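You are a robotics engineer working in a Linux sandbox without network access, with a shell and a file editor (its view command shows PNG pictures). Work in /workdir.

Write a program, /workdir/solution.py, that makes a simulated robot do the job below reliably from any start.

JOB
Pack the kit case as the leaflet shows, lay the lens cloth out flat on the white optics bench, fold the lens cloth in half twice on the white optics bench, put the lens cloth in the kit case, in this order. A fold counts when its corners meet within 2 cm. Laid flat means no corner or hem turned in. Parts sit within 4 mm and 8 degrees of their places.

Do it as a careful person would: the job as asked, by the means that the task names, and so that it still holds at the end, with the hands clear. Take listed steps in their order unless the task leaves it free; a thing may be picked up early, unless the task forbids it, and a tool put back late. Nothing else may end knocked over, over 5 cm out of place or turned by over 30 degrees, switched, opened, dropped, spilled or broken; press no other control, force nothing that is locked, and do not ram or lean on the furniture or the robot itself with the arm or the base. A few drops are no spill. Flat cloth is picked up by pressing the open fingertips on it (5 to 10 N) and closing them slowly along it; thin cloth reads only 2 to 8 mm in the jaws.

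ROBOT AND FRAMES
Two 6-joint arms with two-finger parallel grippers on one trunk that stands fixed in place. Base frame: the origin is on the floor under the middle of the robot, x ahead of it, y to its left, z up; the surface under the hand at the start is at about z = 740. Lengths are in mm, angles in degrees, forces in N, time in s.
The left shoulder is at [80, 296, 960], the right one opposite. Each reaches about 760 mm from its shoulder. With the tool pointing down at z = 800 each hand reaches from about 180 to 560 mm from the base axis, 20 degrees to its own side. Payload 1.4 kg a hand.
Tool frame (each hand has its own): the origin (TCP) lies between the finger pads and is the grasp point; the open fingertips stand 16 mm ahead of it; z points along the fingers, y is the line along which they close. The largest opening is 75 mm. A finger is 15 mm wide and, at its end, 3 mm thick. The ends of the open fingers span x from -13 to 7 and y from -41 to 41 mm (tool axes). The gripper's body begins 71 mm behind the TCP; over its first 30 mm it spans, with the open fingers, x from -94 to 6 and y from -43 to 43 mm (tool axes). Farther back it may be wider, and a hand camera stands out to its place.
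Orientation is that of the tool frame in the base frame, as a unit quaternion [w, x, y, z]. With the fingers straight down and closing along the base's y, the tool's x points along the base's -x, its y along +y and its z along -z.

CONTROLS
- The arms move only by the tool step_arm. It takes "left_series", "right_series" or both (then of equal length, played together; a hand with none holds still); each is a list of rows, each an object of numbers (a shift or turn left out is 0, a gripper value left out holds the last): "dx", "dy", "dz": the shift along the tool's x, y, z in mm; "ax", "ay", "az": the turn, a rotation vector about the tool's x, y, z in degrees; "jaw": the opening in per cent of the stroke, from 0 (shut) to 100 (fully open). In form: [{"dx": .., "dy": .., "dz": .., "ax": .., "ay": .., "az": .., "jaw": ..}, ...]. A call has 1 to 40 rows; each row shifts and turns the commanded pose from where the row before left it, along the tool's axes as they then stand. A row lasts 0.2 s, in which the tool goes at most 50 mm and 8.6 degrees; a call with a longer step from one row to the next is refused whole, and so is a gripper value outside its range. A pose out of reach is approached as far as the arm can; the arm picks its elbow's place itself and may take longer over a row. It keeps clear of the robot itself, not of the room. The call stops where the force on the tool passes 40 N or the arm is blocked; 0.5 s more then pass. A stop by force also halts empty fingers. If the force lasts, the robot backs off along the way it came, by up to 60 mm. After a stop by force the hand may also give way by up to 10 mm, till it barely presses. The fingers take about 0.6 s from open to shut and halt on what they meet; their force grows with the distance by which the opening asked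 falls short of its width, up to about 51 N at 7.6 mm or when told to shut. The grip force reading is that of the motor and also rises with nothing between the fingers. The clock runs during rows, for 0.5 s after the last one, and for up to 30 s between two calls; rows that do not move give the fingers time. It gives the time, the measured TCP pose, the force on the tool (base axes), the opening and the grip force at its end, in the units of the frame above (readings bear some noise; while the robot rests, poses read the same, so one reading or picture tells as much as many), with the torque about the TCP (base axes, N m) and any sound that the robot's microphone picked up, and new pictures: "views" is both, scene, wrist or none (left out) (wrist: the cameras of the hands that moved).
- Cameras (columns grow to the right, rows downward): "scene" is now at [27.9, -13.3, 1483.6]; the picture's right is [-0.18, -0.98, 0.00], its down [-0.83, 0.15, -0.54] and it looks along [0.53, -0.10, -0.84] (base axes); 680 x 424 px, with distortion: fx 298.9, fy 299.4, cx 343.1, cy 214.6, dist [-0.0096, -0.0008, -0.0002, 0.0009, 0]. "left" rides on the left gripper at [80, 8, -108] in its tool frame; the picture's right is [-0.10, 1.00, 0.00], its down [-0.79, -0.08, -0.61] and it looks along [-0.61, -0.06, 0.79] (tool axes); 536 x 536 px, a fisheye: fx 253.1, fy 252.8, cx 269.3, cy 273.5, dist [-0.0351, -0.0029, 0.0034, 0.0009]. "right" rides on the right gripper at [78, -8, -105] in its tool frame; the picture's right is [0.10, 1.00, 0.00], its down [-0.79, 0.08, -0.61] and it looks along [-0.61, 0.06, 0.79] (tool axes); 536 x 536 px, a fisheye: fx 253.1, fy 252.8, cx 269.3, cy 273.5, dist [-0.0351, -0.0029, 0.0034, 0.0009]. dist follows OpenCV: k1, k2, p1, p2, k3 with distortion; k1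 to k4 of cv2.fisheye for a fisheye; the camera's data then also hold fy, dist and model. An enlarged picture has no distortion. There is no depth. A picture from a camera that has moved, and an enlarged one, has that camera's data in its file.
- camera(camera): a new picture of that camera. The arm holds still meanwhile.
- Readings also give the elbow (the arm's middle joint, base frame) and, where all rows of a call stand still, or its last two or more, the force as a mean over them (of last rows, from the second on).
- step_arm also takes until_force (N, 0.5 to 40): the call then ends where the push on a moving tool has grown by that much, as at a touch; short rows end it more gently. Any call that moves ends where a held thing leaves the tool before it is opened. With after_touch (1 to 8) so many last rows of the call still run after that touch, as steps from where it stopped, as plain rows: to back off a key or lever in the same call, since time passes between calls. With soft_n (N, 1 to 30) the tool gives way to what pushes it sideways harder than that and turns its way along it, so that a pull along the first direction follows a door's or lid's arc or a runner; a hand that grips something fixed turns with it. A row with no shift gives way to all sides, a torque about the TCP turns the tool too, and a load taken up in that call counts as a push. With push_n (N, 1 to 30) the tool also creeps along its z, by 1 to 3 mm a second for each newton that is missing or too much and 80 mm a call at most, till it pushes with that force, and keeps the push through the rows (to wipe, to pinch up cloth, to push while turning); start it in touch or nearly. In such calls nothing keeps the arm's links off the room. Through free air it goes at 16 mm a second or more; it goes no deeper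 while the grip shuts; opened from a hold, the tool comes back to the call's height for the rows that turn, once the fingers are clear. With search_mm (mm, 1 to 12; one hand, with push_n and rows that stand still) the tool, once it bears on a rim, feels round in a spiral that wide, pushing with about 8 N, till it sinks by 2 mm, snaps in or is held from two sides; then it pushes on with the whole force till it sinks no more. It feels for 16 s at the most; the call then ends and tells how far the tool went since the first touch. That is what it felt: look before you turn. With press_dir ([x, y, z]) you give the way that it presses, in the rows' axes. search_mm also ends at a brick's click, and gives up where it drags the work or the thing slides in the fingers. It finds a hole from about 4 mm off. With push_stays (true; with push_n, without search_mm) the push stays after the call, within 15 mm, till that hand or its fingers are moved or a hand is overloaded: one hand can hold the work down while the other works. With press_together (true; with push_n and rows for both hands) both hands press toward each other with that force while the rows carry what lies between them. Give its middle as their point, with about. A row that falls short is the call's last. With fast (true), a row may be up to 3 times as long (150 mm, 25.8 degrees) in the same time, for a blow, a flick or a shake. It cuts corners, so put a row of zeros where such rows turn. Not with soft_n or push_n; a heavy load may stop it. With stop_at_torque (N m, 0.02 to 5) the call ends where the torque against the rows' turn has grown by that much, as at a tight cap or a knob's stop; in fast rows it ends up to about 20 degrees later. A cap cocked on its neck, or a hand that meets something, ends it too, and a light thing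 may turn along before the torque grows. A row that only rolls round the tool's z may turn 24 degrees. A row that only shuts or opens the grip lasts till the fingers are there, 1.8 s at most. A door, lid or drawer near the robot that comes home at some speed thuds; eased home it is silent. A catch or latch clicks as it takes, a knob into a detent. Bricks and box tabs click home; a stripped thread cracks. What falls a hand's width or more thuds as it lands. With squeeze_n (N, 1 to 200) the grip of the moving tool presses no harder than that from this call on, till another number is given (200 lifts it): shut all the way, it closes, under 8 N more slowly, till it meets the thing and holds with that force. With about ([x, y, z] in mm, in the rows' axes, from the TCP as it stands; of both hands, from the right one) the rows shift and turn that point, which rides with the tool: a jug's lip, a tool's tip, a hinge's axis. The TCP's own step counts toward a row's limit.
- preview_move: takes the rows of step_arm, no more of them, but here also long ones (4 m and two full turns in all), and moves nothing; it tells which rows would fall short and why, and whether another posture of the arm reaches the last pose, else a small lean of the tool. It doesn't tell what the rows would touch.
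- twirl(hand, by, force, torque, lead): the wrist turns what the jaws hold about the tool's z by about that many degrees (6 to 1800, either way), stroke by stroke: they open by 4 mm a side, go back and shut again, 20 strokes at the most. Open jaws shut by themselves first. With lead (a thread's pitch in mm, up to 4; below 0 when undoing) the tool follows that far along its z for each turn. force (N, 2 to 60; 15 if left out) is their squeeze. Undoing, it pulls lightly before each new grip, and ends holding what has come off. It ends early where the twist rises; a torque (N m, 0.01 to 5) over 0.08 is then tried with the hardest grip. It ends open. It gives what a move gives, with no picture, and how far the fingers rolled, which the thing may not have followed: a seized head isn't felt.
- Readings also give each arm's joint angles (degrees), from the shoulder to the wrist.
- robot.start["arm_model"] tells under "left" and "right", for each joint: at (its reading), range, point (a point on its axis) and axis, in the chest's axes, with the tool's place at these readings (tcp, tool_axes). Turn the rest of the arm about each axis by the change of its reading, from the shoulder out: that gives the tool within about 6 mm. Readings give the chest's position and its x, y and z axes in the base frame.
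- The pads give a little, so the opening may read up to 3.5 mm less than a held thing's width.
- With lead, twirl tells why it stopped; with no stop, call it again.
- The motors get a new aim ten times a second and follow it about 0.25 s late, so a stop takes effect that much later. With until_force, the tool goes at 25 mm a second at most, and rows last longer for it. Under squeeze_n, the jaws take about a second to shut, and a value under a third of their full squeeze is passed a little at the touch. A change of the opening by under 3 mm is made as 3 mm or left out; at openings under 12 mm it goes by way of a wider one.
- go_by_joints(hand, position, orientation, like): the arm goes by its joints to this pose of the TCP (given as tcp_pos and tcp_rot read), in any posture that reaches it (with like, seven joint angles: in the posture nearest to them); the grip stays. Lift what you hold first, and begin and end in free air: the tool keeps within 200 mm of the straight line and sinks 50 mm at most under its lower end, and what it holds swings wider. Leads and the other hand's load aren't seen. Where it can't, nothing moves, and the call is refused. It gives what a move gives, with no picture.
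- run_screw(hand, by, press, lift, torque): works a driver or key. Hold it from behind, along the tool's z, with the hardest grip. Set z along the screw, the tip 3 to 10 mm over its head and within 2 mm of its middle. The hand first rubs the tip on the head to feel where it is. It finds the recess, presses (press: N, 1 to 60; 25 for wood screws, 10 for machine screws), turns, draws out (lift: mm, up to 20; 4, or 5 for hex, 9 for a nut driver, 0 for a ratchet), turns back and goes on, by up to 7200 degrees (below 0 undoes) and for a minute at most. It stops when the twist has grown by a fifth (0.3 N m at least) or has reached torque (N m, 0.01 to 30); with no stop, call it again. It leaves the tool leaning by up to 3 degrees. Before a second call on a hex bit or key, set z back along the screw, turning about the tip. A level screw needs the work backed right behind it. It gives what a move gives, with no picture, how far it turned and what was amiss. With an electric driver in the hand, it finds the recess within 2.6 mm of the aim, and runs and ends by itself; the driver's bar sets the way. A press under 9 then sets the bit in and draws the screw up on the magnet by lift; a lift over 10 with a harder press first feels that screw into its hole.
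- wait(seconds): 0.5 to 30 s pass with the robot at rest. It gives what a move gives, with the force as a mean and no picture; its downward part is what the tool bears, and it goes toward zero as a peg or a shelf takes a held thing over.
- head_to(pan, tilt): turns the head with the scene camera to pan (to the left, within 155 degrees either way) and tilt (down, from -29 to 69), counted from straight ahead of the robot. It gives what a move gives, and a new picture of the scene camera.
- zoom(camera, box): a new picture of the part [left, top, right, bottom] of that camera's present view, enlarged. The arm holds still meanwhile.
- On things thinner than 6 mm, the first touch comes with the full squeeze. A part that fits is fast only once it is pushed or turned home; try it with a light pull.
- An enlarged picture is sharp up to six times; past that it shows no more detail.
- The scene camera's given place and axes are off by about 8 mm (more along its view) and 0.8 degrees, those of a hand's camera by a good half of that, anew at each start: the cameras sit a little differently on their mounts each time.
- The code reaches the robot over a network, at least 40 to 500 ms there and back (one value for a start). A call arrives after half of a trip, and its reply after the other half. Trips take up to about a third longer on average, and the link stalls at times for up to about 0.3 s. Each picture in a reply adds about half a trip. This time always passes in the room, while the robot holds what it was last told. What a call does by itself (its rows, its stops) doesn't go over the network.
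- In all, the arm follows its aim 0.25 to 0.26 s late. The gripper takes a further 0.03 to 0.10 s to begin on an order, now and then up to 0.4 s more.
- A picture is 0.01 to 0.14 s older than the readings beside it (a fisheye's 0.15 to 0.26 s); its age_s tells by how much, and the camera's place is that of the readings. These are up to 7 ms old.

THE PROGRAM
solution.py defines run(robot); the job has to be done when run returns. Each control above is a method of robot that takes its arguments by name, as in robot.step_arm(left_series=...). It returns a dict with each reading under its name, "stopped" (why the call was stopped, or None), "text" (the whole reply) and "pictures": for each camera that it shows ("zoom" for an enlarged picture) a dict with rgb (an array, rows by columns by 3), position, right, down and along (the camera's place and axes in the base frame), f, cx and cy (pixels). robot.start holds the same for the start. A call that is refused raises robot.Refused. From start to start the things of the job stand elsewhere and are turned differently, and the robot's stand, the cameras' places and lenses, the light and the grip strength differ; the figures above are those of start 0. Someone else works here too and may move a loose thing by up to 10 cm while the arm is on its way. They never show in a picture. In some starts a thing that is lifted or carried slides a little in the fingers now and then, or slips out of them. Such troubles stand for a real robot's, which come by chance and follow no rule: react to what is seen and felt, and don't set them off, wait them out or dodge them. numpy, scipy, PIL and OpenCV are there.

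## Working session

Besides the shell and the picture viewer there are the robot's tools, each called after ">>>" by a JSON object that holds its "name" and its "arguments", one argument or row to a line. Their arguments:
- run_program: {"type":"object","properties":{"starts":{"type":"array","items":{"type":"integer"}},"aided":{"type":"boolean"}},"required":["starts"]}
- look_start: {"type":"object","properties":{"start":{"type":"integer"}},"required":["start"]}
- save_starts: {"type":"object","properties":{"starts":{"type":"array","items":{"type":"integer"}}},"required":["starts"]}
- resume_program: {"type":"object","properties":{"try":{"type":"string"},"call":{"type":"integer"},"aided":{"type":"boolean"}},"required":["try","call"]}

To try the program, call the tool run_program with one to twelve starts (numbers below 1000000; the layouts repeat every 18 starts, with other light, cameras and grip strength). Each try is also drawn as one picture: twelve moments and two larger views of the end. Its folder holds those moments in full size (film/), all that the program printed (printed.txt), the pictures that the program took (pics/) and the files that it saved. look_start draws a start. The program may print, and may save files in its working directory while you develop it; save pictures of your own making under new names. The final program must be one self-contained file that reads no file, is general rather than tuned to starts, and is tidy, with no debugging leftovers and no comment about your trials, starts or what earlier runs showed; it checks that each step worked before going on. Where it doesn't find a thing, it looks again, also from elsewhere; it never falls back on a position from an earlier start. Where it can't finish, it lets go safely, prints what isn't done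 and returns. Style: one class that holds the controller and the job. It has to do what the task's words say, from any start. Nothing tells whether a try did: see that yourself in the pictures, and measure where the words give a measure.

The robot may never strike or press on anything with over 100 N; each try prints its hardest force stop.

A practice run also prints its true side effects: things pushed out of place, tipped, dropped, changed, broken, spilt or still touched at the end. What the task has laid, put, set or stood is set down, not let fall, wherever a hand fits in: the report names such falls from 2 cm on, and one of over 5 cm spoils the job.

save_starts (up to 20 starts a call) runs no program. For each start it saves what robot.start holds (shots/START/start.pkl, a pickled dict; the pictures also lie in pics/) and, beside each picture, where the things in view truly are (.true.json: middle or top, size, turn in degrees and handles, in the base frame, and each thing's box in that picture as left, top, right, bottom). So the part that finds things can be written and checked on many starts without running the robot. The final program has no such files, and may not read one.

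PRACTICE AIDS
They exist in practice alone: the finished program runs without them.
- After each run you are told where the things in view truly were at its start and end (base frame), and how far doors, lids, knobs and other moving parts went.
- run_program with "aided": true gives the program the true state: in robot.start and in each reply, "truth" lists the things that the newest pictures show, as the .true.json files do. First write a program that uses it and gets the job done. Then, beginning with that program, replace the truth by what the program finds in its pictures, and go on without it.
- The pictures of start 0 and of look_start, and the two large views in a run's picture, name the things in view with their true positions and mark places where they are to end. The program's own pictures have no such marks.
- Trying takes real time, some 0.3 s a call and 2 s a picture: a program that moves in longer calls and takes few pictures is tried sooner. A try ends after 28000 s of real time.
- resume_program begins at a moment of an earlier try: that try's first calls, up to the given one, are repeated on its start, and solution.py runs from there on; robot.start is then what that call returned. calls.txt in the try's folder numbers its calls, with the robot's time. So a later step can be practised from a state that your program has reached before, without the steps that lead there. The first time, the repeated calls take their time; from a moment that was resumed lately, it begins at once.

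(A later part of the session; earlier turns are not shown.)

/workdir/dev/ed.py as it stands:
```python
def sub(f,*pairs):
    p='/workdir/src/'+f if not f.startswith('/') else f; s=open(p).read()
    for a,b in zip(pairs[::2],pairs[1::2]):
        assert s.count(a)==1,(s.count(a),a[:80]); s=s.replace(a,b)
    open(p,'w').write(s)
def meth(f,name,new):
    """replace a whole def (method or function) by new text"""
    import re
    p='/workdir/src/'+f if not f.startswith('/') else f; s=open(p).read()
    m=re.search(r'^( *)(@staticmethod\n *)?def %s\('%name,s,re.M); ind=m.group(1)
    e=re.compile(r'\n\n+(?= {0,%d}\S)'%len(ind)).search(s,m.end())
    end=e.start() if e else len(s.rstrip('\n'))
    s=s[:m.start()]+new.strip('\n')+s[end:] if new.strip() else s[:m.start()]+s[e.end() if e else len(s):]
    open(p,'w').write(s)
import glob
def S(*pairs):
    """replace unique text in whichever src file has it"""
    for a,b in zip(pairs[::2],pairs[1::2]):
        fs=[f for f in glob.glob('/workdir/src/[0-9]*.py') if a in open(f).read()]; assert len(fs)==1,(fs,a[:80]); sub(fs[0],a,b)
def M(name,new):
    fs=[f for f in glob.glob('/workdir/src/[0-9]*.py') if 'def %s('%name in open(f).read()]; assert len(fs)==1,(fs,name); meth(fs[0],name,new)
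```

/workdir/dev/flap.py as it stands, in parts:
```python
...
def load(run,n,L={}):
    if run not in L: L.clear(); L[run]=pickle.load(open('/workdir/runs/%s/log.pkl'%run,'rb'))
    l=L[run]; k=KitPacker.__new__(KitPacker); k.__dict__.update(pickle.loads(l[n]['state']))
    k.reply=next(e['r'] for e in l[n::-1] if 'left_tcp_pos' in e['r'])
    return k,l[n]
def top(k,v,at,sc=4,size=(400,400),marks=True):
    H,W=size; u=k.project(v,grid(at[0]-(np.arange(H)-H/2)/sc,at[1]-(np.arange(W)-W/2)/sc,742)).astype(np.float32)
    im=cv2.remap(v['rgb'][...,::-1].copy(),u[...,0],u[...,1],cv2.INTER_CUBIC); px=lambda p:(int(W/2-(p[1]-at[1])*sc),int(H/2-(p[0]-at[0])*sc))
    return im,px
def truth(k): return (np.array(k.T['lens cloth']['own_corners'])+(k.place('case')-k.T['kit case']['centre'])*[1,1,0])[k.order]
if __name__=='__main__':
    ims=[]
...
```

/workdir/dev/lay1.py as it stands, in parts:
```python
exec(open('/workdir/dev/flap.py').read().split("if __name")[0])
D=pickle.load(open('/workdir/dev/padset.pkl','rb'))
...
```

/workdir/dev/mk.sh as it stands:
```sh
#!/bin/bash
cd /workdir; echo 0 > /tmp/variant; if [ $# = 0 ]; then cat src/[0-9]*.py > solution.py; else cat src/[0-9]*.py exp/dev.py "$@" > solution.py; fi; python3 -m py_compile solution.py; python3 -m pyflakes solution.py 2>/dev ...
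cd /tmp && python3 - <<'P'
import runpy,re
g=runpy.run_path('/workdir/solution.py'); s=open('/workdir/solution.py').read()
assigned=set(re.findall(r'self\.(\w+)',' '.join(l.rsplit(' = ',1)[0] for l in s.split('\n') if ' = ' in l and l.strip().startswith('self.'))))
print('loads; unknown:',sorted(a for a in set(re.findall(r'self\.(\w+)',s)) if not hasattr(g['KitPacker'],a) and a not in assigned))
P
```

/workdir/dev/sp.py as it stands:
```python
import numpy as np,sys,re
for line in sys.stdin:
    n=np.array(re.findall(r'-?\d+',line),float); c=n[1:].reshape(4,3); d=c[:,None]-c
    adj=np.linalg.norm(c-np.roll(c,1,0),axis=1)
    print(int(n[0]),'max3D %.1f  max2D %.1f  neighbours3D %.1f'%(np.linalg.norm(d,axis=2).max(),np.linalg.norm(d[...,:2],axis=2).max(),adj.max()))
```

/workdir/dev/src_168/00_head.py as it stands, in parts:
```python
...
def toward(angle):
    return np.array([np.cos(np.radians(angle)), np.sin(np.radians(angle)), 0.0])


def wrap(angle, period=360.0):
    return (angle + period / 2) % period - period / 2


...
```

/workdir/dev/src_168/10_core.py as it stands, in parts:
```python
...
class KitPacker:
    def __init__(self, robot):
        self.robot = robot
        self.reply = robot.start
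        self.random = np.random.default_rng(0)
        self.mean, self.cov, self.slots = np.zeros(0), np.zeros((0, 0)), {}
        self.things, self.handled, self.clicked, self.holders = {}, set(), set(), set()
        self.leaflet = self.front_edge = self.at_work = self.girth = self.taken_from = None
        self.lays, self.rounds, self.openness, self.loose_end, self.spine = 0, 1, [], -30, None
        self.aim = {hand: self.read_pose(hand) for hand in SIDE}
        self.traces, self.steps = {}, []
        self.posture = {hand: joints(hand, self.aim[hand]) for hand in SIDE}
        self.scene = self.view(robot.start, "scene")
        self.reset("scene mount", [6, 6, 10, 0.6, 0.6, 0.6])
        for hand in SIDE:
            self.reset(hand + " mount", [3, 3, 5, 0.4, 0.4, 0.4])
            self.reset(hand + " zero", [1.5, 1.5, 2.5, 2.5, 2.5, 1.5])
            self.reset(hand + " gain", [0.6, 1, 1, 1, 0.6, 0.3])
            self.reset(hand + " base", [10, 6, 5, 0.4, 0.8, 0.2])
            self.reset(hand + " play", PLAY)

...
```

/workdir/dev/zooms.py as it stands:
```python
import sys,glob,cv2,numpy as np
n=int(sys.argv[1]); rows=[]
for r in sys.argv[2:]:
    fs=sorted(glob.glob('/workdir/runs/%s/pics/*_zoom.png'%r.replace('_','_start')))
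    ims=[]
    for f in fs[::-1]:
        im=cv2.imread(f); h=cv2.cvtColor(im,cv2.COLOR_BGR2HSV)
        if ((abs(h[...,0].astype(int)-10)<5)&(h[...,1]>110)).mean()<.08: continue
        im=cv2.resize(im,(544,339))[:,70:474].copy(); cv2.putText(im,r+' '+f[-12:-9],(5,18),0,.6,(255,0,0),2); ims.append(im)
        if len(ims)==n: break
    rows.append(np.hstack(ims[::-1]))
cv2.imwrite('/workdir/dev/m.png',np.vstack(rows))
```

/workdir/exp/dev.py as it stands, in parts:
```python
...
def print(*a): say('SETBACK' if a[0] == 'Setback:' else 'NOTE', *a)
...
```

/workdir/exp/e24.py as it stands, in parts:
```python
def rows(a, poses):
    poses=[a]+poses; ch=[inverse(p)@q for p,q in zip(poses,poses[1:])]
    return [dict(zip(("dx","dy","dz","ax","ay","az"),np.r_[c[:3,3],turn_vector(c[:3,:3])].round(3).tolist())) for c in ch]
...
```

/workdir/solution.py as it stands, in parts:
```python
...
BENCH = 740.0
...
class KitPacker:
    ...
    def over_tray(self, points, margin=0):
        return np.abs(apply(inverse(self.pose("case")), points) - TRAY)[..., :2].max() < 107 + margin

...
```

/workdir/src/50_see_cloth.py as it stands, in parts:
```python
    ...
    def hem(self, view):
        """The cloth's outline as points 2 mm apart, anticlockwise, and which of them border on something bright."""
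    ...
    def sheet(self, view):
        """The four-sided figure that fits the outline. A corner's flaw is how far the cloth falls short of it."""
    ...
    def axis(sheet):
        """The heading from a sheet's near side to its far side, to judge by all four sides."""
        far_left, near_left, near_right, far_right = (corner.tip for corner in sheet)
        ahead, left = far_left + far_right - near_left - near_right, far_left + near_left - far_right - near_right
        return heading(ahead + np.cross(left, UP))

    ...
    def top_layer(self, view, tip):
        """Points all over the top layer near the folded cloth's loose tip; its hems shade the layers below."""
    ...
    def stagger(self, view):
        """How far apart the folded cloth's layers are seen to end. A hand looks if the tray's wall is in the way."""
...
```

View /workdir/dev/m.png

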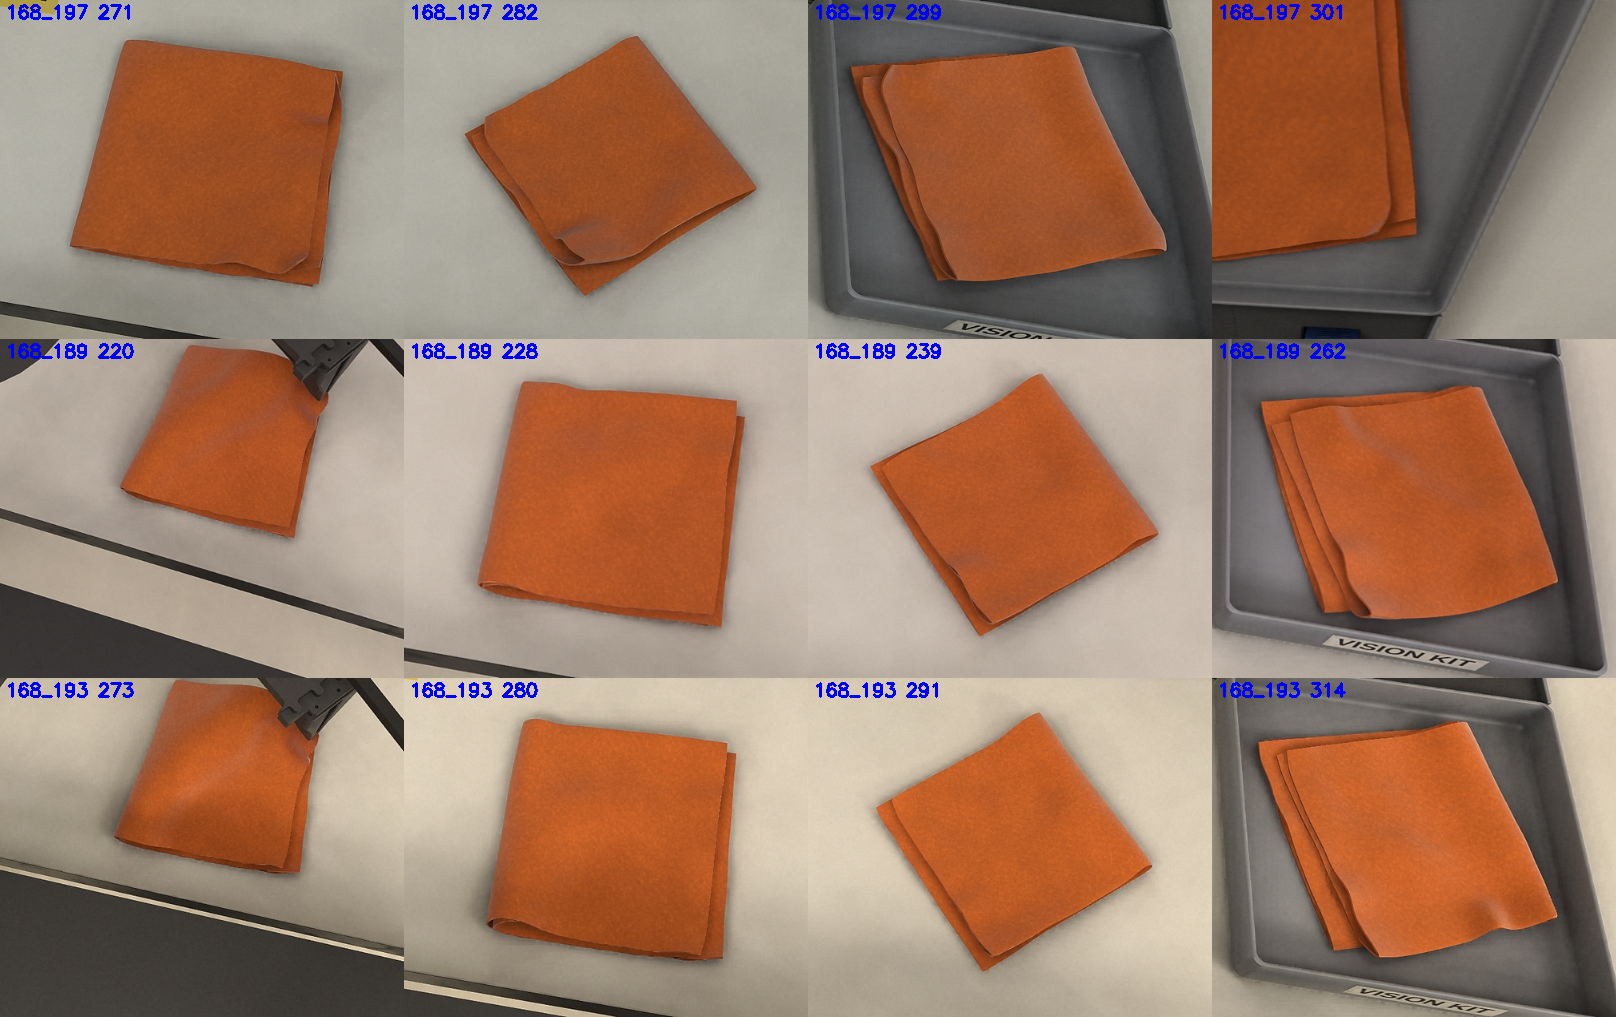

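```bash
cd /workdir; python3 - <<'P'
import glob,re,numpy as np
np.set_printoptions(precision=1,suppress=True,linewidth=200)
def parse(l):
    p=l.split('|'); return np.array([[float(v) for v in p[i].split()[1:]] for i in (1,2,3)]).T
B=[];T=[];D=[]
for f in sorted(glob.glob('runs/159_*/out.txt')+glob.glob('runs/162_*/out.txt')+glob.glob('runs/165_*/out.txt')):
    state=None
    for l in open(f):
        if l.startswith('TURN'): state='turn'
        elif l.startswith('STEP'): state=l.split()[2]
        elif l.startswith('FOLD '):
            if state=='turn': b=parse(l); B.append(b)
            elif state=='stow':
                t=parse(l); T.append(t); D.append(t-b); print(f[5:17],b[:,:2].ravel().astype(int),b[0,2],'->',t[:,:2].ravel().astype(int),t[0,2],l.split()[-1])
            state=None
for n,A in (('bench',B),('tray',T),('change',D)):
    A=np.array(A); print(n,len(A),'median',np.median(A,0).ravel(),'\n   mad',1.48*np.median(abs(A-np.median(A,0)),0).ravel())
P
```

```text
162_start155 [-1  0  5  2 -3 -8] 4.0 -> [ 6  8  9  0  0 -5] 4.0 14
162_start156 [-11   0  -5 -11  -4  -3] 12.0 -> [ -3  -4   2 -13  -1  -3] 13.0 14
162_start157 [ 1  0  6  2  0 -7] 7.0 -> [ 7  0 11 -4  5 -3] 6.0 13
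162_start159 [ 0  6  8 -4  2 -1] 10.0 -> [ 4 13 13 -1  2  0] 9.0 18
162_start160 [ 1 -4  9  0  1 -7] 4.0 -> [ 4  0 11 -1  4 -2] 8.0 11
162_start161 [ 0  6  9  6  2 -5] 9.0 -> [ 4 10 11  1  5 -2] -4.0 15
162_start162 [ 1  3  8  5  0 -7] 4.0 -> [-2  6  6  2  0 -5] 3.0 12
162_start163 [-1  5  4  6 -2 -6] 4.0 -> [-2  5  3  2  0 -4] 5.0 9
162_start164 [ -1   3   7 -13   1  -1] 6.0 -> [  6  -1  11 -10   1   1] 7.0 15
162_start165 [ 1  4  6 -3  3 -3] 7.0 -> [ 1  1  4 -3  1 -1] 7.0 8
162_start166 [ 2  3  7 -9  0 -1] 15.0 -> [ 5  4  9 -9  0 -1] 18.0 19
165_start179 [-7  7 -2 13  0 -4] 9.0 -> [-5  6 -1  6  0 -3] 11.0 14
165_start185 [-2 -1  5  3  0 -4] 6.0 -> [-2  1  6 -2  2 -1] 7.0 9
165_start186 [  4  -2   8   3   9 -12] 12.0 -> [  7  -5   7  -2   8 -11] 12.0 15
165_start186 [ 2 -4  6 -4 -1 -6] 13.0 -> [ 2  0  7 -5 -1 -5] 17.0 17
bench 27 median [-1.  4.  7.  4.  3.  3.  0. -4.  1.] 
   mad [ 5.9  5.9  4.4  5.9 10.4  4.4  3.   4.4  1.5]
tray 15 median [ 4.  1.  7.  7. -2.  3.  1. -3.  4.] 
   mad [4.4 5.9 4.4 5.9 4.4 1.5 1.5 3.  3. ]
change 15 median [ 3.  1.  1.  2. -2.  0.  0.  2.  1.] 
   mad [4.4 4.4 1.5 3.  3.  1.5 3.  1.5 1.5]
```

```bash
cd /workdir; cat dev/lay3.py | head -40; cat runs/168_start197/pics/282_zoom.json | head -c 600
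```

```text
import pickle,numpy as np,itertools
R=pickle.load(open('/tmp/R.pkl','rb'))
for run,g in itertools.groupby(R,lambda r:r[0].split('@')[0]):
    print(run,' '.join('%s%.0f/%.0f:%.0f'%('T' if r[9] else 's' if abs((r[10]-90+180)%360-180)<40 else '| ',r[1],r[2],r[4]) for r in g),end=' ;; ')
A=np.array([r[1:11] for r in R],float); d=A[:,3]-A[:,2]; print('\nest-projected',np.percentile(d,[2,10,50,90,98]).round(1))
{"position": [24.7, 12.7, 1480.5], "right": [0.1761, -0.9844, 0.0], "down": [-0.8526, -0.1526, -0.4998], "along": [0.492, 0.088, -0.8661], "f": 1499.2, "cx": 223.7, "cy": 186.8, "age_s": 0.045}
```

```bash
cd /workdir; cat > dev/stag.py <<'P'
exec(open('/workdir/dev/flap.py').read().split("if __name")[0])
import json
k,e=load('165_start186',354)
k.mean[k.slots['scene mount']]=0; k.front_edge=200; k.park=lambda *a,**o:None; k.over_tray=lambda *a:False
def pic(run,n):
    f='/workdir/runs/%s/pics/%03d_zoom'%(run.replace('_','_start'),n); v=json.load(open(f+'.json')); v['rgb']=cv2.imread(f+'.png')[...,::-1].copy(); v['camera']='scene'; return v
ims=[]
for a in sys.argv[1:]:
    run,n,le=a.split('@'); v=pic(run,int(n)); sh=k.sheet(v); le=float(le); k.loose_end=le+wrap(k.axis(sh)+45-le,90)
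    s=k.stagger(v); P=k.hem(v)[0]; tip=P[np.argmax(P@toward(k.loose_end))]; L=k.top_layer(v,tip)
    im,px=top(k,v,tip-20*toward(k.loose_end),4); im=np.clip(im*1.5,0,255).astype(np.uint8)
    for p in L[::23]: cv2.circle(im,px(p),1,(0,255,0),-1)
    cv2.putText(im,'%s %.1f'%(a,s),(5,20),0,.6,(255,0,0),2); ims.append(im)
while len(ims)%4: ims.append(ims[0]*0)
cv2.imwrite('/workdir/dev/m.png',np.vstack([np.hstack(ims[i:i+4]) for i in range(0,len(ims),4)]))
P
python3 dev/stag.py 168_197@271@225 168_197@282@180 168_197@299@60 168_189@228@225 168_189@239@90 168_189@262@60 168_193@280@225 168_193@314@60
```

```text
(no output)
```

View /workdir/dev/m.png

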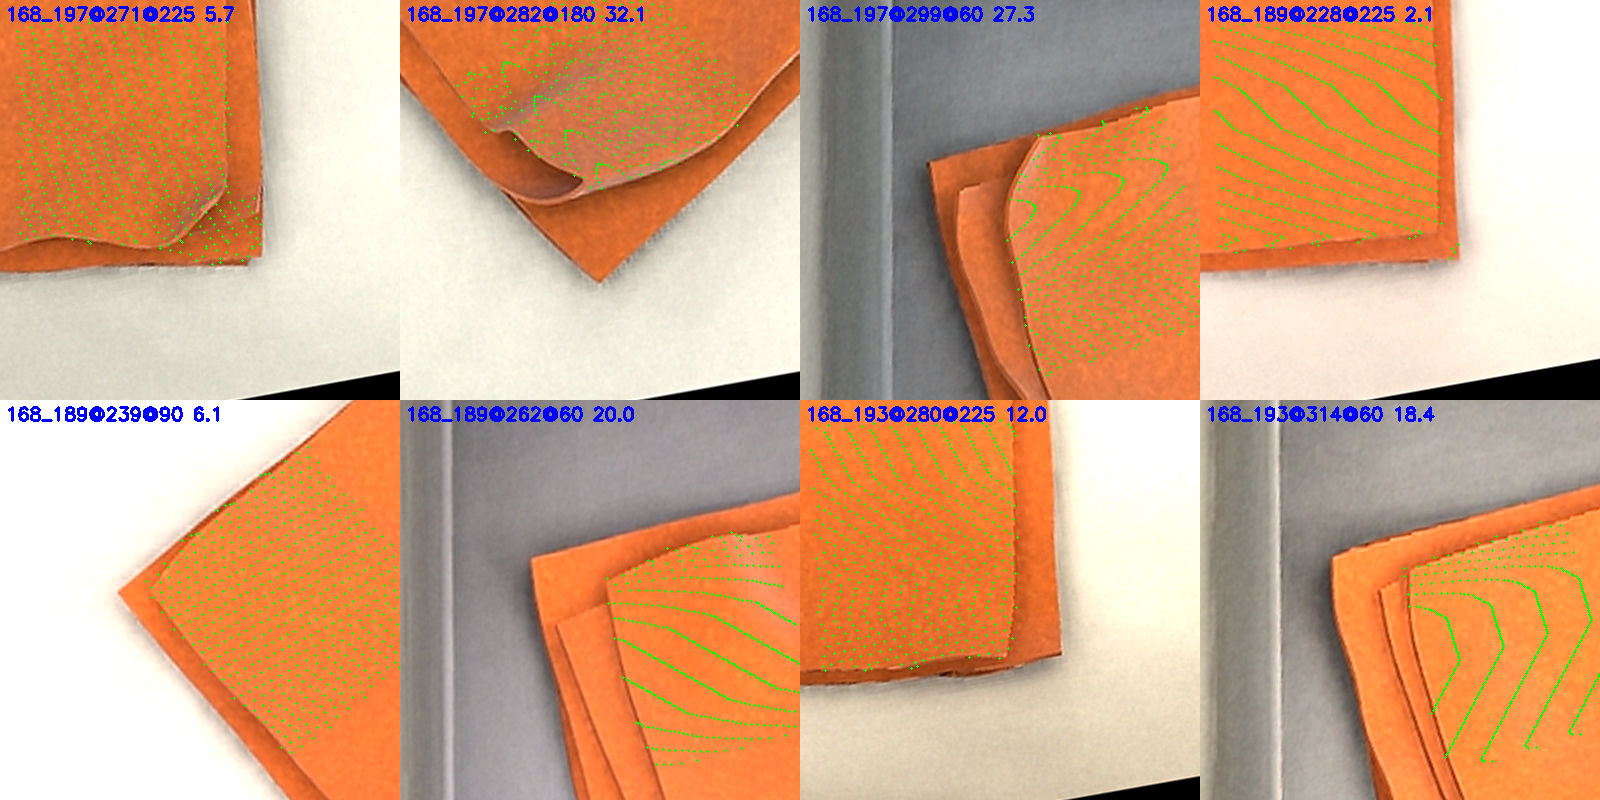

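```bash
cd /workdir; python3 - <<'P'
import pickle,numpy as np,itertools
R=pickle.load(open('/tmp/R.pkl','rb')); rows=[]
for run,g in itertools.groupby(R,lambda r:r[0].split('@')[0]):
    g=list(g)
    for i,r in enumerate(g):
        if r[9] and i>=2 and not g[i-1][9]: rows.append((g[i-1][4],g[i-2][4],g[i-2][1],r[4],r[1]))
print('slide_meas fold_meas fold_true tray_meas tray_true')
print(' | '.join(' '.join('%.0f'%x for x in r) for r in sorted(rows)))
P
python3 dev/zooms.py 4 168_188 168_191 168_196 >/dev/null; python3 - <<'P'
import sys; sys.argv=['x']
src=open('/workdir/dev/stag.py').read().split('ims=[]')[0]; exec(src)
v=pic('168_197',282); sh=k.sheet(v); k.loose_end=90+wrap(k.axis(sh)+45-90,90); print(k.stagger(v))
P
```

```text
slide_meas fold_meas fold_true tray_meas tray_true
5 11 12 0 12 | 7 4 8 2 9 | 7 2 11 0 14 | 7 3 19 6 16 | 8 9 13 12 12 | 8 9 17 0 19 | 8 3 9 0 9 | 9 6 13 13 14 | 9 5 11 0 13 | 9 7 10 0 13 | 10 9 14 11 9 | 10 9 14 22 22 | 10 5 10 10 10 | 11 5 13 0 17 | 11 3 11 0 11 | 11 7 15 13 12 | 11 7 10 11 8 | 13 21 22 32 30 | 13 13 22 0 19 | 14 10 14 0 15 | 14 16 16 0 18 | 15 2 18 20 18 | 15 11 18 13 13 | 17 18 21 22 27 | 17 13 15 0 14 | 17 12 16 9 9 | 17 10 19 21 18 | 18 17 22 0 18 | 18 12 16 21 14 | 19 13 16 20 19 | 19 33 23 0 20 | 19 9 16 27 22 | 20 16 21 24 20 | 20 11 20 21 20 | 20 15 16 16 13 | 22 18 19 17 15 | 22 17 20 18 17 | 22 21 18 17 17 | 24 24 21 15 18 | 30 18 18 20 18
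19.525624189766653
```

```bash
cd /workdir; python3 - <<'P'
exec(open('dev/ed.py').read())
S('self.stagger(view) < 22 + allowance','self.stagger(view) < 21 + allowance',
'self.over_tray(at_rim, -8)','self.over_tray(at_rim, -4)',
'[10, -7, 0], BENCH)','[10, -10, 0], BENCH)',
'(angle + 4.5, 4, 25)','(angle + 4, 4, 25)')
P
dev/mk.sh; cp solution.py dev/solution_169.py
```

```text
loads; unknown: []
```

>>> {"name": "run_program", "arguments": {
  "starts": [199,200,201,202,203,204,205,206,207,208,209,210]
}}

```text
start 199: the program ran to its end; ended at 476 s after 214 calls; force stops 0; side effects: none; picture: runs/169_start199/film.png
truly, at the start (base frame, mm): vision camera middle [482.0, -136.0, 765.0], turned 140.0 degrees; camera lens middle [545.0, -20.0, 765.0], turned -37.0 degrees; dust cap middle [380.0, -102.0, 748.0], turned 70.0 degrees; lens cap middle [686.0, -204.0, 748.0], turned 78.0 degrees; lens cloth middle [482.0, 329.0, 760.0], its own corners [[452.0, 390.0, 741.0], [506.0, 338.0, 747.0], [555.0, 216.0, 741.0], [546.0, 269.0, 744.0]], 21% lying open; white optics bench top [605.0, -30.0, 740.0], turned -90.0 degrees; kit case top [460.0, -355.0, 744.0], turned -90.0 degrees; kit case middle [498.0, -355.0, 757.0], turned -90.0 degrees; leaflet middle [737.0, 77.0, 873.0], turned -85.0 degrees
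truly, at the end (base frame, mm): vision camera middle [606.0, -303.0, 769.0], turned 90.0 degrees; camera lens middle [605.0, -409.0, 769.0], turned -82.0 degrees; dust cap middle [606.0, -303.0, 798.0], turned 41.0 degrees; lens cap middle [605.0, -409.0, 796.0], turned 63.0 degrees; lens cloth middle [477.0, -370.0, 748.0], its own corners [[533.0, -288.0, 745.0], [534.0, -291.0, 750.0], [528.0, -285.0, 748.0], [531.0, -288.0, 747.0]], 25% lying open; white optics bench top [605.0, -30.0, 740.0], turned -90.0 degrees; kit case top [460.0, -355.0, 744.0], turned -90.0 degrees; kit case middle [498.0, -355.0, 757.0], turned -90.0 degrees
Done: finding the things
Done: packing the camera
Done: packing the lens
Done: packing the dust cap
Done: packing the lens cap
Done: spreading, folding and stowing the cloth

start 200: the program ran to its end; ended at 543 s after 218 calls; force stops 0; side effects: none; picture: runs/169_start200/film.png
truly, at the start (base frame, mm): vision camera middle [576.0, -184.0, 765.0], turned -124.0 degrees; camera lens middle [466.0, -75.0, 765.0], turned 121.0 degrees; dust cap middle [387.0, -229.0, 748.0], turned 40.0 degrees; lens cap middle [566.0, -73.0, 748.0], turned -89.0 degrees; lens cloth middle [431.0, 240.0, 763.0], its own corners [[408.0, 292.0, 741.0], [462.0, 242.0, 741.0], [488.0, 109.0, 741.0], [409.0, 245.0, 786.0]], 20% lying open; white optics bench top [555.0, -80.0, 740.0], turned -90.0 degrees; kit case top [410.0, -405.0, 744.0], turned -90.0 degrees; kit case middle [448.0, -405.0, 757.0], turned -90.0 degrees
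truly, at the end (base frame, mm): vision camera middle [556.0, -353.0, 769.0], turned 180.0 degrees; camera lens middle [556.0, -458.0, 769.0], turned 75.0 degrees; dust cap middle [556.0, -353.0, 798.0], turned 24.0 degrees; lens cap middle [556.0, -458.0, 796.0], turned -136.0 degrees; lens cloth middle [430.0, -435.0, 749.0], its own corners [[508.0, -377.0, 745.0], [503.0, -370.0, 751.0], [501.0, -364.0, 747.0], [507.0, -375.0, 746.0]], 26% lying open; white optics bench top [555.0, -80.0, 740.0], turned -90.0 degrees; kit case top [410.0, -405.0, 744.0], turned -90.0 degrees; kit case middle [448.0, -405.0, 757.0], turned -90.0 degrees; small carriage middle [395.0, 860.0, 767.0], turned -98.0 degrees
Done: finding the things
Done: packing the camera
Done: packing the lens
Done: packing the dust cap
Done: packing the lens cap
Done: spreading, folding and stowing the cloth

start 201: the program ran to its end; ended at 604 s after 261 calls; force stops 0; side effects: none; picture: runs/169_start201/film.png
truly, at the start (base frame, mm): vision camera middle [490.0, -162.0, 765.0], turned -165.0 degrees; camera lens middle [558.0, -208.0, 765.0], turned -121.0 degrees; dust cap middle [407.0, -228.0, 748.0], turned -48.0 degrees; lens cap middle [318.0, -38.0, 748.0], turned -152.0 degrees; lens cloth middle [425.0, 165.0, 761.0], its own corners [[428.0, 253.0, 741.0], [430.0, 167.0, 741.0], [432.0, 23.0, 741.0], [465.0, 186.0, 772.0]], 20% lying open; white optics bench top [555.0, -80.0, 740.0], turned -90.0 degrees; kit case top [410.0, -405.0, 744.0], turned -90.0 degrees; kit case middle [448.0, -405.0, 757.0], turned -90.0 degrees; leaflet middle [721.0, -88.0, 873.0], turned -94.0 degrees
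truly, at the end (base frame, mm): vision camera middle [556.0, -352.0, 769.0], turned 180.0 degrees; camera lens middle [555.0, -459.0, 769.0], turned -151.0 degrees; dust cap middle [556.0, -352.0, 798.0], turned -61.0 degrees; lens cap middle [555.0, -459.0, 796.0], turned 134.0 degrees; lens cloth middle [401.0, -390.0, 748.0], its own corners [[431.0, -301.0, 755.0], [426.0, -299.0, 761.0], [433.0, -300.0, 761.0], [434.0, -299.0, 756.0]], 27% lying open; white optics bench top [555.0, -80.0, 740.0], turned -90.0 degrees; kit case top [410.0, -405.0, 744.0], turned -90.0 degrees; kit case middle [448.0, -405.0, 757.0], turned -90.0 degrees; small carriage middle [395.0, 860.0, 767.0], turned -98.0 degrees
Done: finding the things
Done: packing the camera
Done: packing the lens
Setback: the dust cap is not where it was
Done: packing the dust cap
Done: packing the lens cap
Done: spreading, folding and stowing the cloth

start 202: the program ran to its end; ended at 478 s after 227 calls; force stops 0; side effects: none; picture: runs/169_start202/film.png
truly, at the start (base frame, mm): vision camera middle [477.0, -101.0, 765.0], turned 147.0 degrees; camera lens middle [536.0, 35.0, 765.0], turned -97.0 degrees; dust cap middle [482.0, 60.0, 748.0], turned -76.0 degrees; lens cap middle [574.0, -24.0, 748.0], turned 88.0 degrees; lens cloth middle [486.0, 295.0, 760.0], its own corners [[434.0, 344.0, 741.0], [494.0, 303.0, 741.0], [594.0, 205.0, 741.0], [458.0, 271.0, 774.0]], 19% lying open; white optics bench top [555.0, 70.0, 740.0], turned -90.0 degrees; kit case top [410.0, -255.0, 744.0], turned -90.0 degrees; kit case middle [448.0, -255.0, 757.0], turned -90.0 degrees; leaflet middle [749.0, 117.0, 873.0], turned -90.0 degrees
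truly, at the end (base frame, mm): vision camera middle [557.0, -202.0, 769.0], turned 90.0 degrees; camera lens middle [557.0, -308.0, 769.0], turned -126.0 degrees; dust cap middle [557.0, -202.0, 799.0], turned -107.0 degrees; lens cap middle [557.0, -308.0, 796.0], turned 59.0 degrees; lens cloth middle [415.0, -266.0, 748.0], its own corners [[463.0, -179.0, 745.0], [461.0, -177.0, 746.0], [456.0, -177.0, 753.0], [464.0, -183.0, 755.0]], 26% lying open; white optics bench top [555.0, 70.0, 740.0], turned -90.0 degrees; kit case top [410.0, -255.0, 744.0], turned -90.0 degrees; kit case middle [448.0, -255.0, 757.0], turned -90.0 degrees
Done: finding the things
Done: packing the camera
Done: packing the lens
Done: packing the dust cap
Done: packing the lens cap
Done: spreading, folding and stowing the cloth

start 203: the program ran to its end; ended at 1024 s after 435 calls; force stops 0; side effects: none; picture: runs/169_start203/film.png
truly, at the start (base frame, mm): vision camera middle [475.0, -211.0, 765.0], turned -106.0 degrees; camera lens middle [523.0, -100.0, 765.0], turned -37.0 degrees; dust cap middle [416.0, -83.0, 748.0], turned -168.0 degrees; lens cap middle [610.0, -145.0, 748.0], turned 8.0 degrees; lens cloth middle [503.0, 167.0, 760.0], its own corners [[509.0, 248.0, 741.0], [516.0, 155.0, 741.0], [483.0, 16.0, 741.0], [534.0, 175.0, 784.0]], 20% lying open; white optics bench top [555.0, -80.0, 740.0], turned -90.0 degrees; kit case top [410.0, -405.0, 744.0], turned -90.0 degrees; kit case middle [448.0, -405.0, 757.0], turned -90.0 degrees
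truly, at the end (base frame, mm): vision camera middle [556.0, -352.0, 769.0], turned -90.0 degrees; camera lens middle [555.0, -459.0, 769.0], turned -82.0 degrees; dust cap middle [556.0, -352.0, 798.0], turned 163.0 degrees; lens cap middle [555.0, -459.0, 796.0], turned -22.0 degrees; lens cloth middle [424.0, -418.0, 748.0], its own corners [[475.0, -333.0, 752.0], [478.0, -333.0, 746.0], [478.0, -335.0, 745.0], [481.0, -340.0, 754.0]], 26% lying open; white optics bench top [555.0, -80.0, 740.0], turned -90.0 degrees; kit case top [410.0, -405.0, 744.0], turned -90.0 degrees; kit case middle [448.0, -405.0, 757.0], turned -90.0 degrees; small carriage middle [395.0, 860.0, 767.0], turned -98.0 degrees
Done: finding the things
Done: packing the camera
Done: packing the lens
Done: packing the dust cap
Done: packing the lens cap
Done: spreading, folding and stowing the cloth

start 204: the program ran to its end; ended at 644 s after 271 calls; force stops 0; side effects: none; picture: runs/169_start204/film.png
truly, at the start (base frame, mm): vision camera middle [491.0, -123.0, 765.0], turned -29.0 degrees; camera lens middle [322.0, -232.0, 765.0], turned 62.0 degrees; dust cap middle [586.0, -213.0, 748.0], turned 26.0 degrees; lens cap middle [570.0, -135.0, 748.0], turned 40.0 degrees; lens cloth middle [485.0, 167.0, 759.0], its own corners [[481.0, 245.0, 741.0], [503.0, 156.0, 741.0], [509.0, 32.0, 751.0], [555.0, 118.0, 743.0]], 21% lying open; white optics bench top [555.0, -130.0, 740.0], turned -90.0 degrees; kit case top [410.0, -455.0, 744.0], turned -90.0 degrees; kit case middle [448.0, -455.0, 757.0], turned -90.0 degrees
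truly, at the end (base frame, mm): vision camera middle [555.0, -402.0, 769.0], turned -90.0 degrees; camera lens middle [555.0, -509.0, 769.0], turned 18.0 degrees; dust cap middle [555.0, -402.0, 798.0], turned -4.0 degrees; lens cap middle [555.0, -509.0, 796.0], turned -5.0 degrees; lens cloth middle [399.0, -442.0, 748.0], its own corners [[424.0, -349.0, 761.0], [420.0, -352.0, 758.0], [426.0, -353.0, 760.0], [428.0, -349.0, 754.0]], 27% lying open; white optics bench top [555.0, -130.0, 740.0], turned -90.0 degrees; kit case top [410.0, -455.0, 744.0], turned -90.0 degrees; kit case middle [448.0, -455.0, 757.0], turned -90.0 degrees; small carriage middle [395.0, 810.0, 767.0], turned -98.0 degrees; bearing cap middle [490.0, 775.0, 748.0], turned -98.0 degrees; thumb nut middle [570.0, 715.0, 749.0], turned -90.0 degrees
Done: finding the things
Done: packing the camera
Done: packing the lens
Done: packing the dust cap
Done: packing the lens cap
Done: spreading, folding and stowing the cloth

start 205: the program ran to its end; ended at 498 s after 231 calls; force stops 0; side effects: none; picture: runs/169_start205/film.png
truly, at the start (base frame, mm): vision camera middle [530.0, -49.0, 765.0], turned -51.0 degrees; camera lens middle [507.0, 56.0, 765.0], turned 70.0 degrees; dust cap middle [471.0, -36.0, 748.0], turned 99.0 degrees; lens cap middle [395.0, -24.0, 748.0], turned -153.0 degrees; lens cloth middle [546.0, 426.0, 757.0], its own corners [[537.0, 491.0, 741.0], [550.0, 400.0, 741.0], [563.0, 292.0, 741.0], [617.0, 371.0, 742.0]], 21% lying open; white optics bench top [605.0, 70.0, 740.0], turned -90.0 degrees; kit case top [460.0, -255.0, 744.0], turned -90.0 degrees; kit case middle [498.0, -255.0, 757.0], turned -90.0 degrees
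truly, at the end (base frame, mm): vision camera middle [606.0, -202.0, 769.0], turned -90.0 degrees; camera lens middle [606.0, -309.0, 769.0], turned 27.0 degrees; dust cap middle [606.0, -202.0, 798.0], turned 84.0 degrees; lens cap middle [606.0, -309.0, 796.0], turned 165.0 degrees; lens cloth middle [450.0, -239.0, 748.0], its own corners [[476.0, -149.0, 760.0], [473.0, -149.0, 764.0], [470.0, -150.0, 763.0], [478.0, -149.0, 765.0]], 26% lying open; white optics bench top [605.0, 70.0, 740.0], turned -90.0 degrees; kit case top [460.0, -255.0, 744.0], turned -90.0 degrees
Done: finding the things
Done: packing the camera
Done: packing the lens
Done: packing the dust cap
Done: packing the lens cap
Done: spreading, folding and stowing the cloth

start 206: the program ran to its end; ended at 399 s after 193 calls; force stops 0; side effects: none; picture: runs/169_start206/film.png
truly, at the start (base frame, mm): vision camera middle [352.0, -217.0, 765.0], turned 73.0 degrees; camera lens middle [446.0, -209.0, 765.0], turned 82.0 degrees; dust cap middle [320.0, -154.0, 748.0], turned -36.0 degrees; lens cap middle [480.0, -141.0, 748.0], turned 65.0 degrees; lens cloth middle [471.0, 145.0, 758.0], its own corners [[442.0, 200.0, 741.0], [489.0, 125.0, 741.0], [557.0, 34.0, 741.0], [424.0, 129.0, 769.0]], 21% lying open; white optics bench top [505.0, -130.0, 740.0], turned -90.0 degrees; kit case top [360.0, -455.0, 744.0], turned -90.0 degrees; kit case middle [398.0, -455.0, 757.0], turned -90.0 degrees; leaflet middle [699.0, -164.0, 873.0], turned -89.0 degrees
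truly, at the end (base frame, mm): vision camera middle [506.0, -402.0, 769.0], turned 90.0 degrees; camera lens middle [506.0, -508.0, 769.0], turned 34.0 degrees; dust cap middle [506.0, -402.0, 798.0], turned -88.0 degrees; lens cap middle [506.0, -508.0, 796.0], turned 20.0 degrees; lens cloth middle [377.0, -473.0, 748.0], its own corners [[446.0, -399.0, 746.0], [444.0, -403.0, 745.0], [445.0, -402.0, 751.0], [440.0, -401.0, 749.0]], 26% lying open; white optics bench top [505.0, -130.0, 740.0], turned -90.0 degrees; kit case top [360.0, -455.0, 744.0], turned -90.0 degrees; kit case middle [398.0, -455.0, 757.0], turned -90.0 degrees; small carriage middle [345.0, 810.0, 767.0], turned -98.0 degrees; bearing cap middle [440.0, 775.0, 748.0], turned -98.0 degrees; thumb nut middle [520.0, 715.0, 749.0], turned -90.0 degrees; thumb nut middle [520.0, 775.0, 749.0], turned -90.0 degrees
Done: finding the things
Done: packing the camera
Done: packing the lens
Done: packing the dust cap
Done: packing the lens cap
Done: spreading, folding and stowing the cloth

start 207: the program ran to its end; ended at 656 s after 303 calls; force stops 0; side effects: none; picture: runs/169_start207/film.png
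truly, at the start (base frame, mm): vision camera middle [506.0, -152.0, 765.0], turned -113.0 degrees; camera lens middle [562.0, -63.0, 765.0], turned -42.0 degrees; dust cap middle [381.0, -68.0, 748.0], turned 40.0 degrees; lens cap middle [483.0, 11.0, 748.0], turned 77.0 degrees; lens cloth middle [430.0, 273.0, 758.0], its own corners [[401.0, 337.0, 741.0], [459.0, 272.0, 741.0], [494.0, 141.0, 741.0], [392.0, 274.0, 777.0]], 22% lying open; white optics bench top [555.0, 20.0, 740.0], turned -90.0 degrees; kit case top [410.0, -305.0, 744.0], turned -90.0 degrees; kit case middle [448.0, -305.0, 757.0], turned -90.0 degrees; leaflet middle [725.0, 111.0, 873.0], turned -89.0 degrees
truly, at the end (base frame, mm): vision camera middle [556.0, -251.0, 769.0], turned 90.0 degrees; camera lens middle [556.0, -358.0, 769.0], turned -70.0 degrees; dust cap middle [556.0, -251.0, 798.0], turned -4.0 degrees; lens cap middle [556.0, -358.0, 797.0], turned 33.0 degrees; lens cloth middle [409.0, -300.0, 749.0], its own corners [[437.0, -203.0, 754.0], [453.0, -212.0, 747.0], [456.0, -216.0, 745.0], [448.0, -210.0, 749.0]], 26% lying open; white optics bench top [555.0, 20.0, 740.0], turned -90.0 degrees; kit case top [410.0, -305.0, 744.0], turned -90.0 degrees; kit case middle [448.0, -305.0, 757.0], turned -90.0 degrees
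Done: finding the things
Setback: the move was stopped: stopped in row 5 (right hand): the held thing left the tool; the commanded pose is now the measured one
Done: packing the camera
Done: packing the lens
Done: packing the dust cap
Done: packing the lens cap
Setback: the move was stopped: stopped in row 4 (right hand): the held thing left the tool; the commanded pose is now the measured one
Done: spreading, folding and stowing the cloth

start 208: the program ran to its end; ended at 1271 s after 522 calls; force stops 1, the hardest at 40 N; side effects: none; picture: runs/169_start208/film.png
truly, at the start (base frame, mm): vision camera middle [395.0, 115.0, 765.0], turned 153.0 degrees; camera lens middle [563.0, 64.0, 765.0], turned 145.0 degrees; dust cap middle [386.0, -39.0, 748.0], turned 63.0 degrees; lens cap middle [534.0, 147.0, 748.0], turned 178.0 degrees; lens cloth middle [489.0, 440.0, 756.0], its own corners [[441.0, 500.0, 741.0], [512.0, 438.0, 741.0], [606.0, 343.0, 741.0], [467.0, 455.0, 776.0]], 21% lying open; white optics bench top [555.0, 120.0, 740.0], turned -90.0 degrees; kit case top [410.0, -205.0, 744.0], turned -90.0 degrees; kit case middle [448.0, -205.0, 757.0], turned -90.0 degrees
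truly, at the end (base frame, mm): vision camera middle [556.0, -152.0, 769.0], turned 90.0 degrees; camera lens middle [556.0, -259.0, 769.0], turned 115.0 degrees; dust cap middle [556.0, -152.0, 798.0], turned 31.0 degrees; lens cap middle [556.0, -259.0, 796.0], turned 134.0 degrees; lens cloth middle [418.0, -226.0, 748.0], its own corners [[479.0, -152.0, 745.0], [476.0, -149.0, 748.0], [478.0, -145.0, 749.0], [484.0, -154.0, 754.0]], 26% lying open; white optics bench top [555.0, 120.0, 740.0], turned -90.0 degrees; kit case top [410.0, -205.0, 744.0], turned -90.0 degrees
Done: finding the things
Done: packing the camera
Done: packing the lens
Done: packing the dust cap
Done: packing the lens cap
Setback: the move was stopped: stopped in row 8 (right hand): the held thing left the tool; the commanded pose is now the measured one
Setback: the move was stopped: out of reach
Setback: the move was stopped: out of reach
Done: spreading, folding and stowing the cloth

start 209: the program ran to its end; ended at 560 s after 238 calls; force stops 0; side effects: none; picture: runs/169_start209/film.png
truly, at the start (base frame, mm): vision camera middle [513.0, 26.0, 765.0], turned 54.0 degrees; camera lens middle [488.0, -62.0, 765.0], turned -116.0 degrees; dust cap middle [383.0, -39.0, 748.0], turned 89.0 degrees; lens cap middle [325.0, -139.0, 748.0], turned -154.0 degrees; lens cloth middle [499.0, 335.0, 760.0], its own corners [[490.0, 409.0, 741.0], [528.0, 328.0, 747.0], [544.0, 200.0, 741.0], [559.0, 284.0, 754.0]], 22% lying open; white optics bench top [555.0, 20.0, 740.0], turned -90.0 degrees; kit case top [410.0, -305.0, 744.0], turned -90.0 degrees; kit case middle [448.0, -305.0, 757.0], turned -90.0 degrees
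truly, at the end (base frame, mm): vision camera middle [555.0, -251.0, 769.0], turned 0.0 degrees; camera lens middle [555.0, -358.0, 769.0], turned -146.0 degrees; dust cap middle [555.0, -251.0, 798.0], turned 42.0 degrees; lens cap middle [555.0, -358.0, 796.0], turned 161.0 degrees; lens cloth middle [432.0, -329.0, 748.0], its own corners [[498.0, -260.0, 745.0], [497.0, -255.0, 751.0], [494.0, -249.0, 746.0], [495.0, -256.0, 746.0]], 26% lying open; white optics bench top [555.0, 20.0, 740.0], turned -90.0 degrees; kit case top [410.0, -305.0, 744.0], turned -90.0 degrees; kit case middle [448.0, -305.0, 757.0], turned -90.0 degrees
Done: finding the things
Done: packing the camera
Done: packing the lens
Done: packing the dust cap
Done: packing the lens cap
Done: spreading, folding and stowing the cloth

start 210: the program ran to its end; ended at 1065 s after 380 calls; force stops 0; side effects: none; picture: runs/169_start210/film.png
truly, at the start (base frame, mm): vision camera middle [489.0, -26.0, 765.0], turned -128.0 degrees; camera lens middle [555.0, -95.0, 765.0], turned 78.0 degrees; dust cap middle [390.0, -163.0, 748.0], turned 20.0 degrees; lens cap middle [545.0, -181.0, 748.0], turned -34.0 degrees; lens cloth middle [534.0, 214.0, 762.0], its own corners [[513.0, 278.0, 741.0], [562.0, 211.0, 741.0], [588.0, 81.0, 741.0], [501.0, 222.0, 774.0]], 21% lying open; white optics bench top [605.0, -30.0, 740.0], turned -90.0 degrees; kit case top [460.0, -355.0, 744.0], turned -90.0 degrees; kit case middle [498.0, -355.0, 757.0], turned -90.0 degrees
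truly, at the end (base frame, mm): vision camera middle [607.0, -301.0, 769.0], turned 179.0 degrees; camera lens middle [614.0, -265.0, 783.0], turned 86.0 degrees; dust cap middle [390.0, -163.0, 748.0], turned 20.0 degrees; lens cap middle [545.0, -181.0, 748.0], turned -34.0 degrees; lens cloth middle [534.0, 214.0, 762.0], its own corners [[513.0, 278.0, 741.0], [562.0, 211.0, 741.0], [588.0, 81.0, 741.0], [501.0, 222.0, 774.0]], 21% lying open; white optics bench top [605.0, -30.0, 740.0], turned -90.0 degrees; kit case top [460.0, -355.0, 744.0], turned -90.0 degrees; kit case middle [498.0, -355.0, 757.0], turned -90.0 degrees
Done: finding the things
Setback: the camera is not where it was
Done: packing the camera
Setback: the move was stopped: stopped in row 14 (right hand): the held thing left the tool; the commanded pose is now the measured one
Setback: not found: lens
Setback: not found: lens
Setback: not found: lens
Setback: not found: lens
Setback: not found: lens
Setback: not found: lens
Setback: not found: lens
Setback: not found: lens
Setback: not found: lens
Setback: not found: lens
Setback: not found: lens
Not done: packing the lens; packing the dust cap; packing the lens cap; spreading, folding and stowing the cloth
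```

```bash
cd /workdir; python3 dev/sp.py <<'E'
199 533 -288 745 534 -291 750 528 -285 748 531 -288 747
200 508 -377 745 503 -370 751 501 -364 747 507 -375 746
201 431 -301 755 426 -299 761 433 -300 761 434 -299 756
202 463 -179 745 461 -177 746 456 -177 753 464 -183 755
203 475 -333 752 478 -333 746 478 -335 745 481 -340 754
204 424 -349 761 420 -352 758 426 -353 760 428 -349 754
205 476 -149 760 473 -149 764 470 -150 763 478 -149 765
206 446 -399 746 444 -403 745 445 -402 751 440 -401 749
207 437 -203 754 453 -212 747 456 -216 745 448 -210 749
208 479 -152 745 476 -149 748 478 -145 749 484 -154 754
209 498 -260 745 497 -255 751 494 -249 746 495 -256 746
E
python3 dev/zooms.py 4 169_207; ls runs/169_start210/pics | sed -n '60,90p' | tr '\n' ' '; python3 - <<'P'
import cv2,glob,numpy as np
a=cv2.imread('/workdir/dev/m.png'); fs=sorted(glob.glob('/workdir/runs/169_start210/pics/*_zoom.png'))[-8:]
t=[cv2.resize(cv2.imread(f),(404,252)) for f in fs]
for im,f in zip(t,fs): cv2.putText(im,f[-12:-9],(5,18),0,.6,(255,0,0),2)
cv2.imwrite('/workdir/dev/m.png',np.vstack([a,np.hstack(t[:4]),np.hstack(t[4:])]))
P
```

```text
199 max3D 8.7  max2D 8.5  neighbours3D 8.7
200 max3D 14.9  max2D 14.8  neighbours3D 12.6
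201 max3D 9.4  max2D 8.0  neighbours3D 8.1
202 max3D 11.2  max2D 10.0  neighbours3D 10.8
203 max3D 11.0  max2D 9.2  neighbours3D 10.7
204 max3D 9.4  max2D 8.5  neighbours3D 8.1
205 max3D 8.3  max2D 8.1  neighbours3D 8.3
206 max3D 7.0  max2D 6.3  neighbours3D 7.0
207 max3D 24.7  max2D 23.0  neighbours3D 19.6
208 max3D 11.9  max2D 10.8  neighbours3D 11.9
209 max3D 11.7  max2D 11.7  neighbours3D 8.4
043_right.png 044_right.json 044_right.png 047_right.json 047_right.png 050_right.json 050_right.png 051_zoom.json 051_zoom.png 061_right.json 061_right.png 062_zoom.json 062_zoom.png 063_right.json 063_right.png 065_right.json 065_right.png 066_right.json 066_right.png 069_right.json 069_right.png 073_scene.json 073_scene.png 074_zoom.json 074_zoom.png 075_zoom.json 075_zoom.png 076_zoom.json 076_zoom.png 077_zoom.json 077_zoom.png 
```

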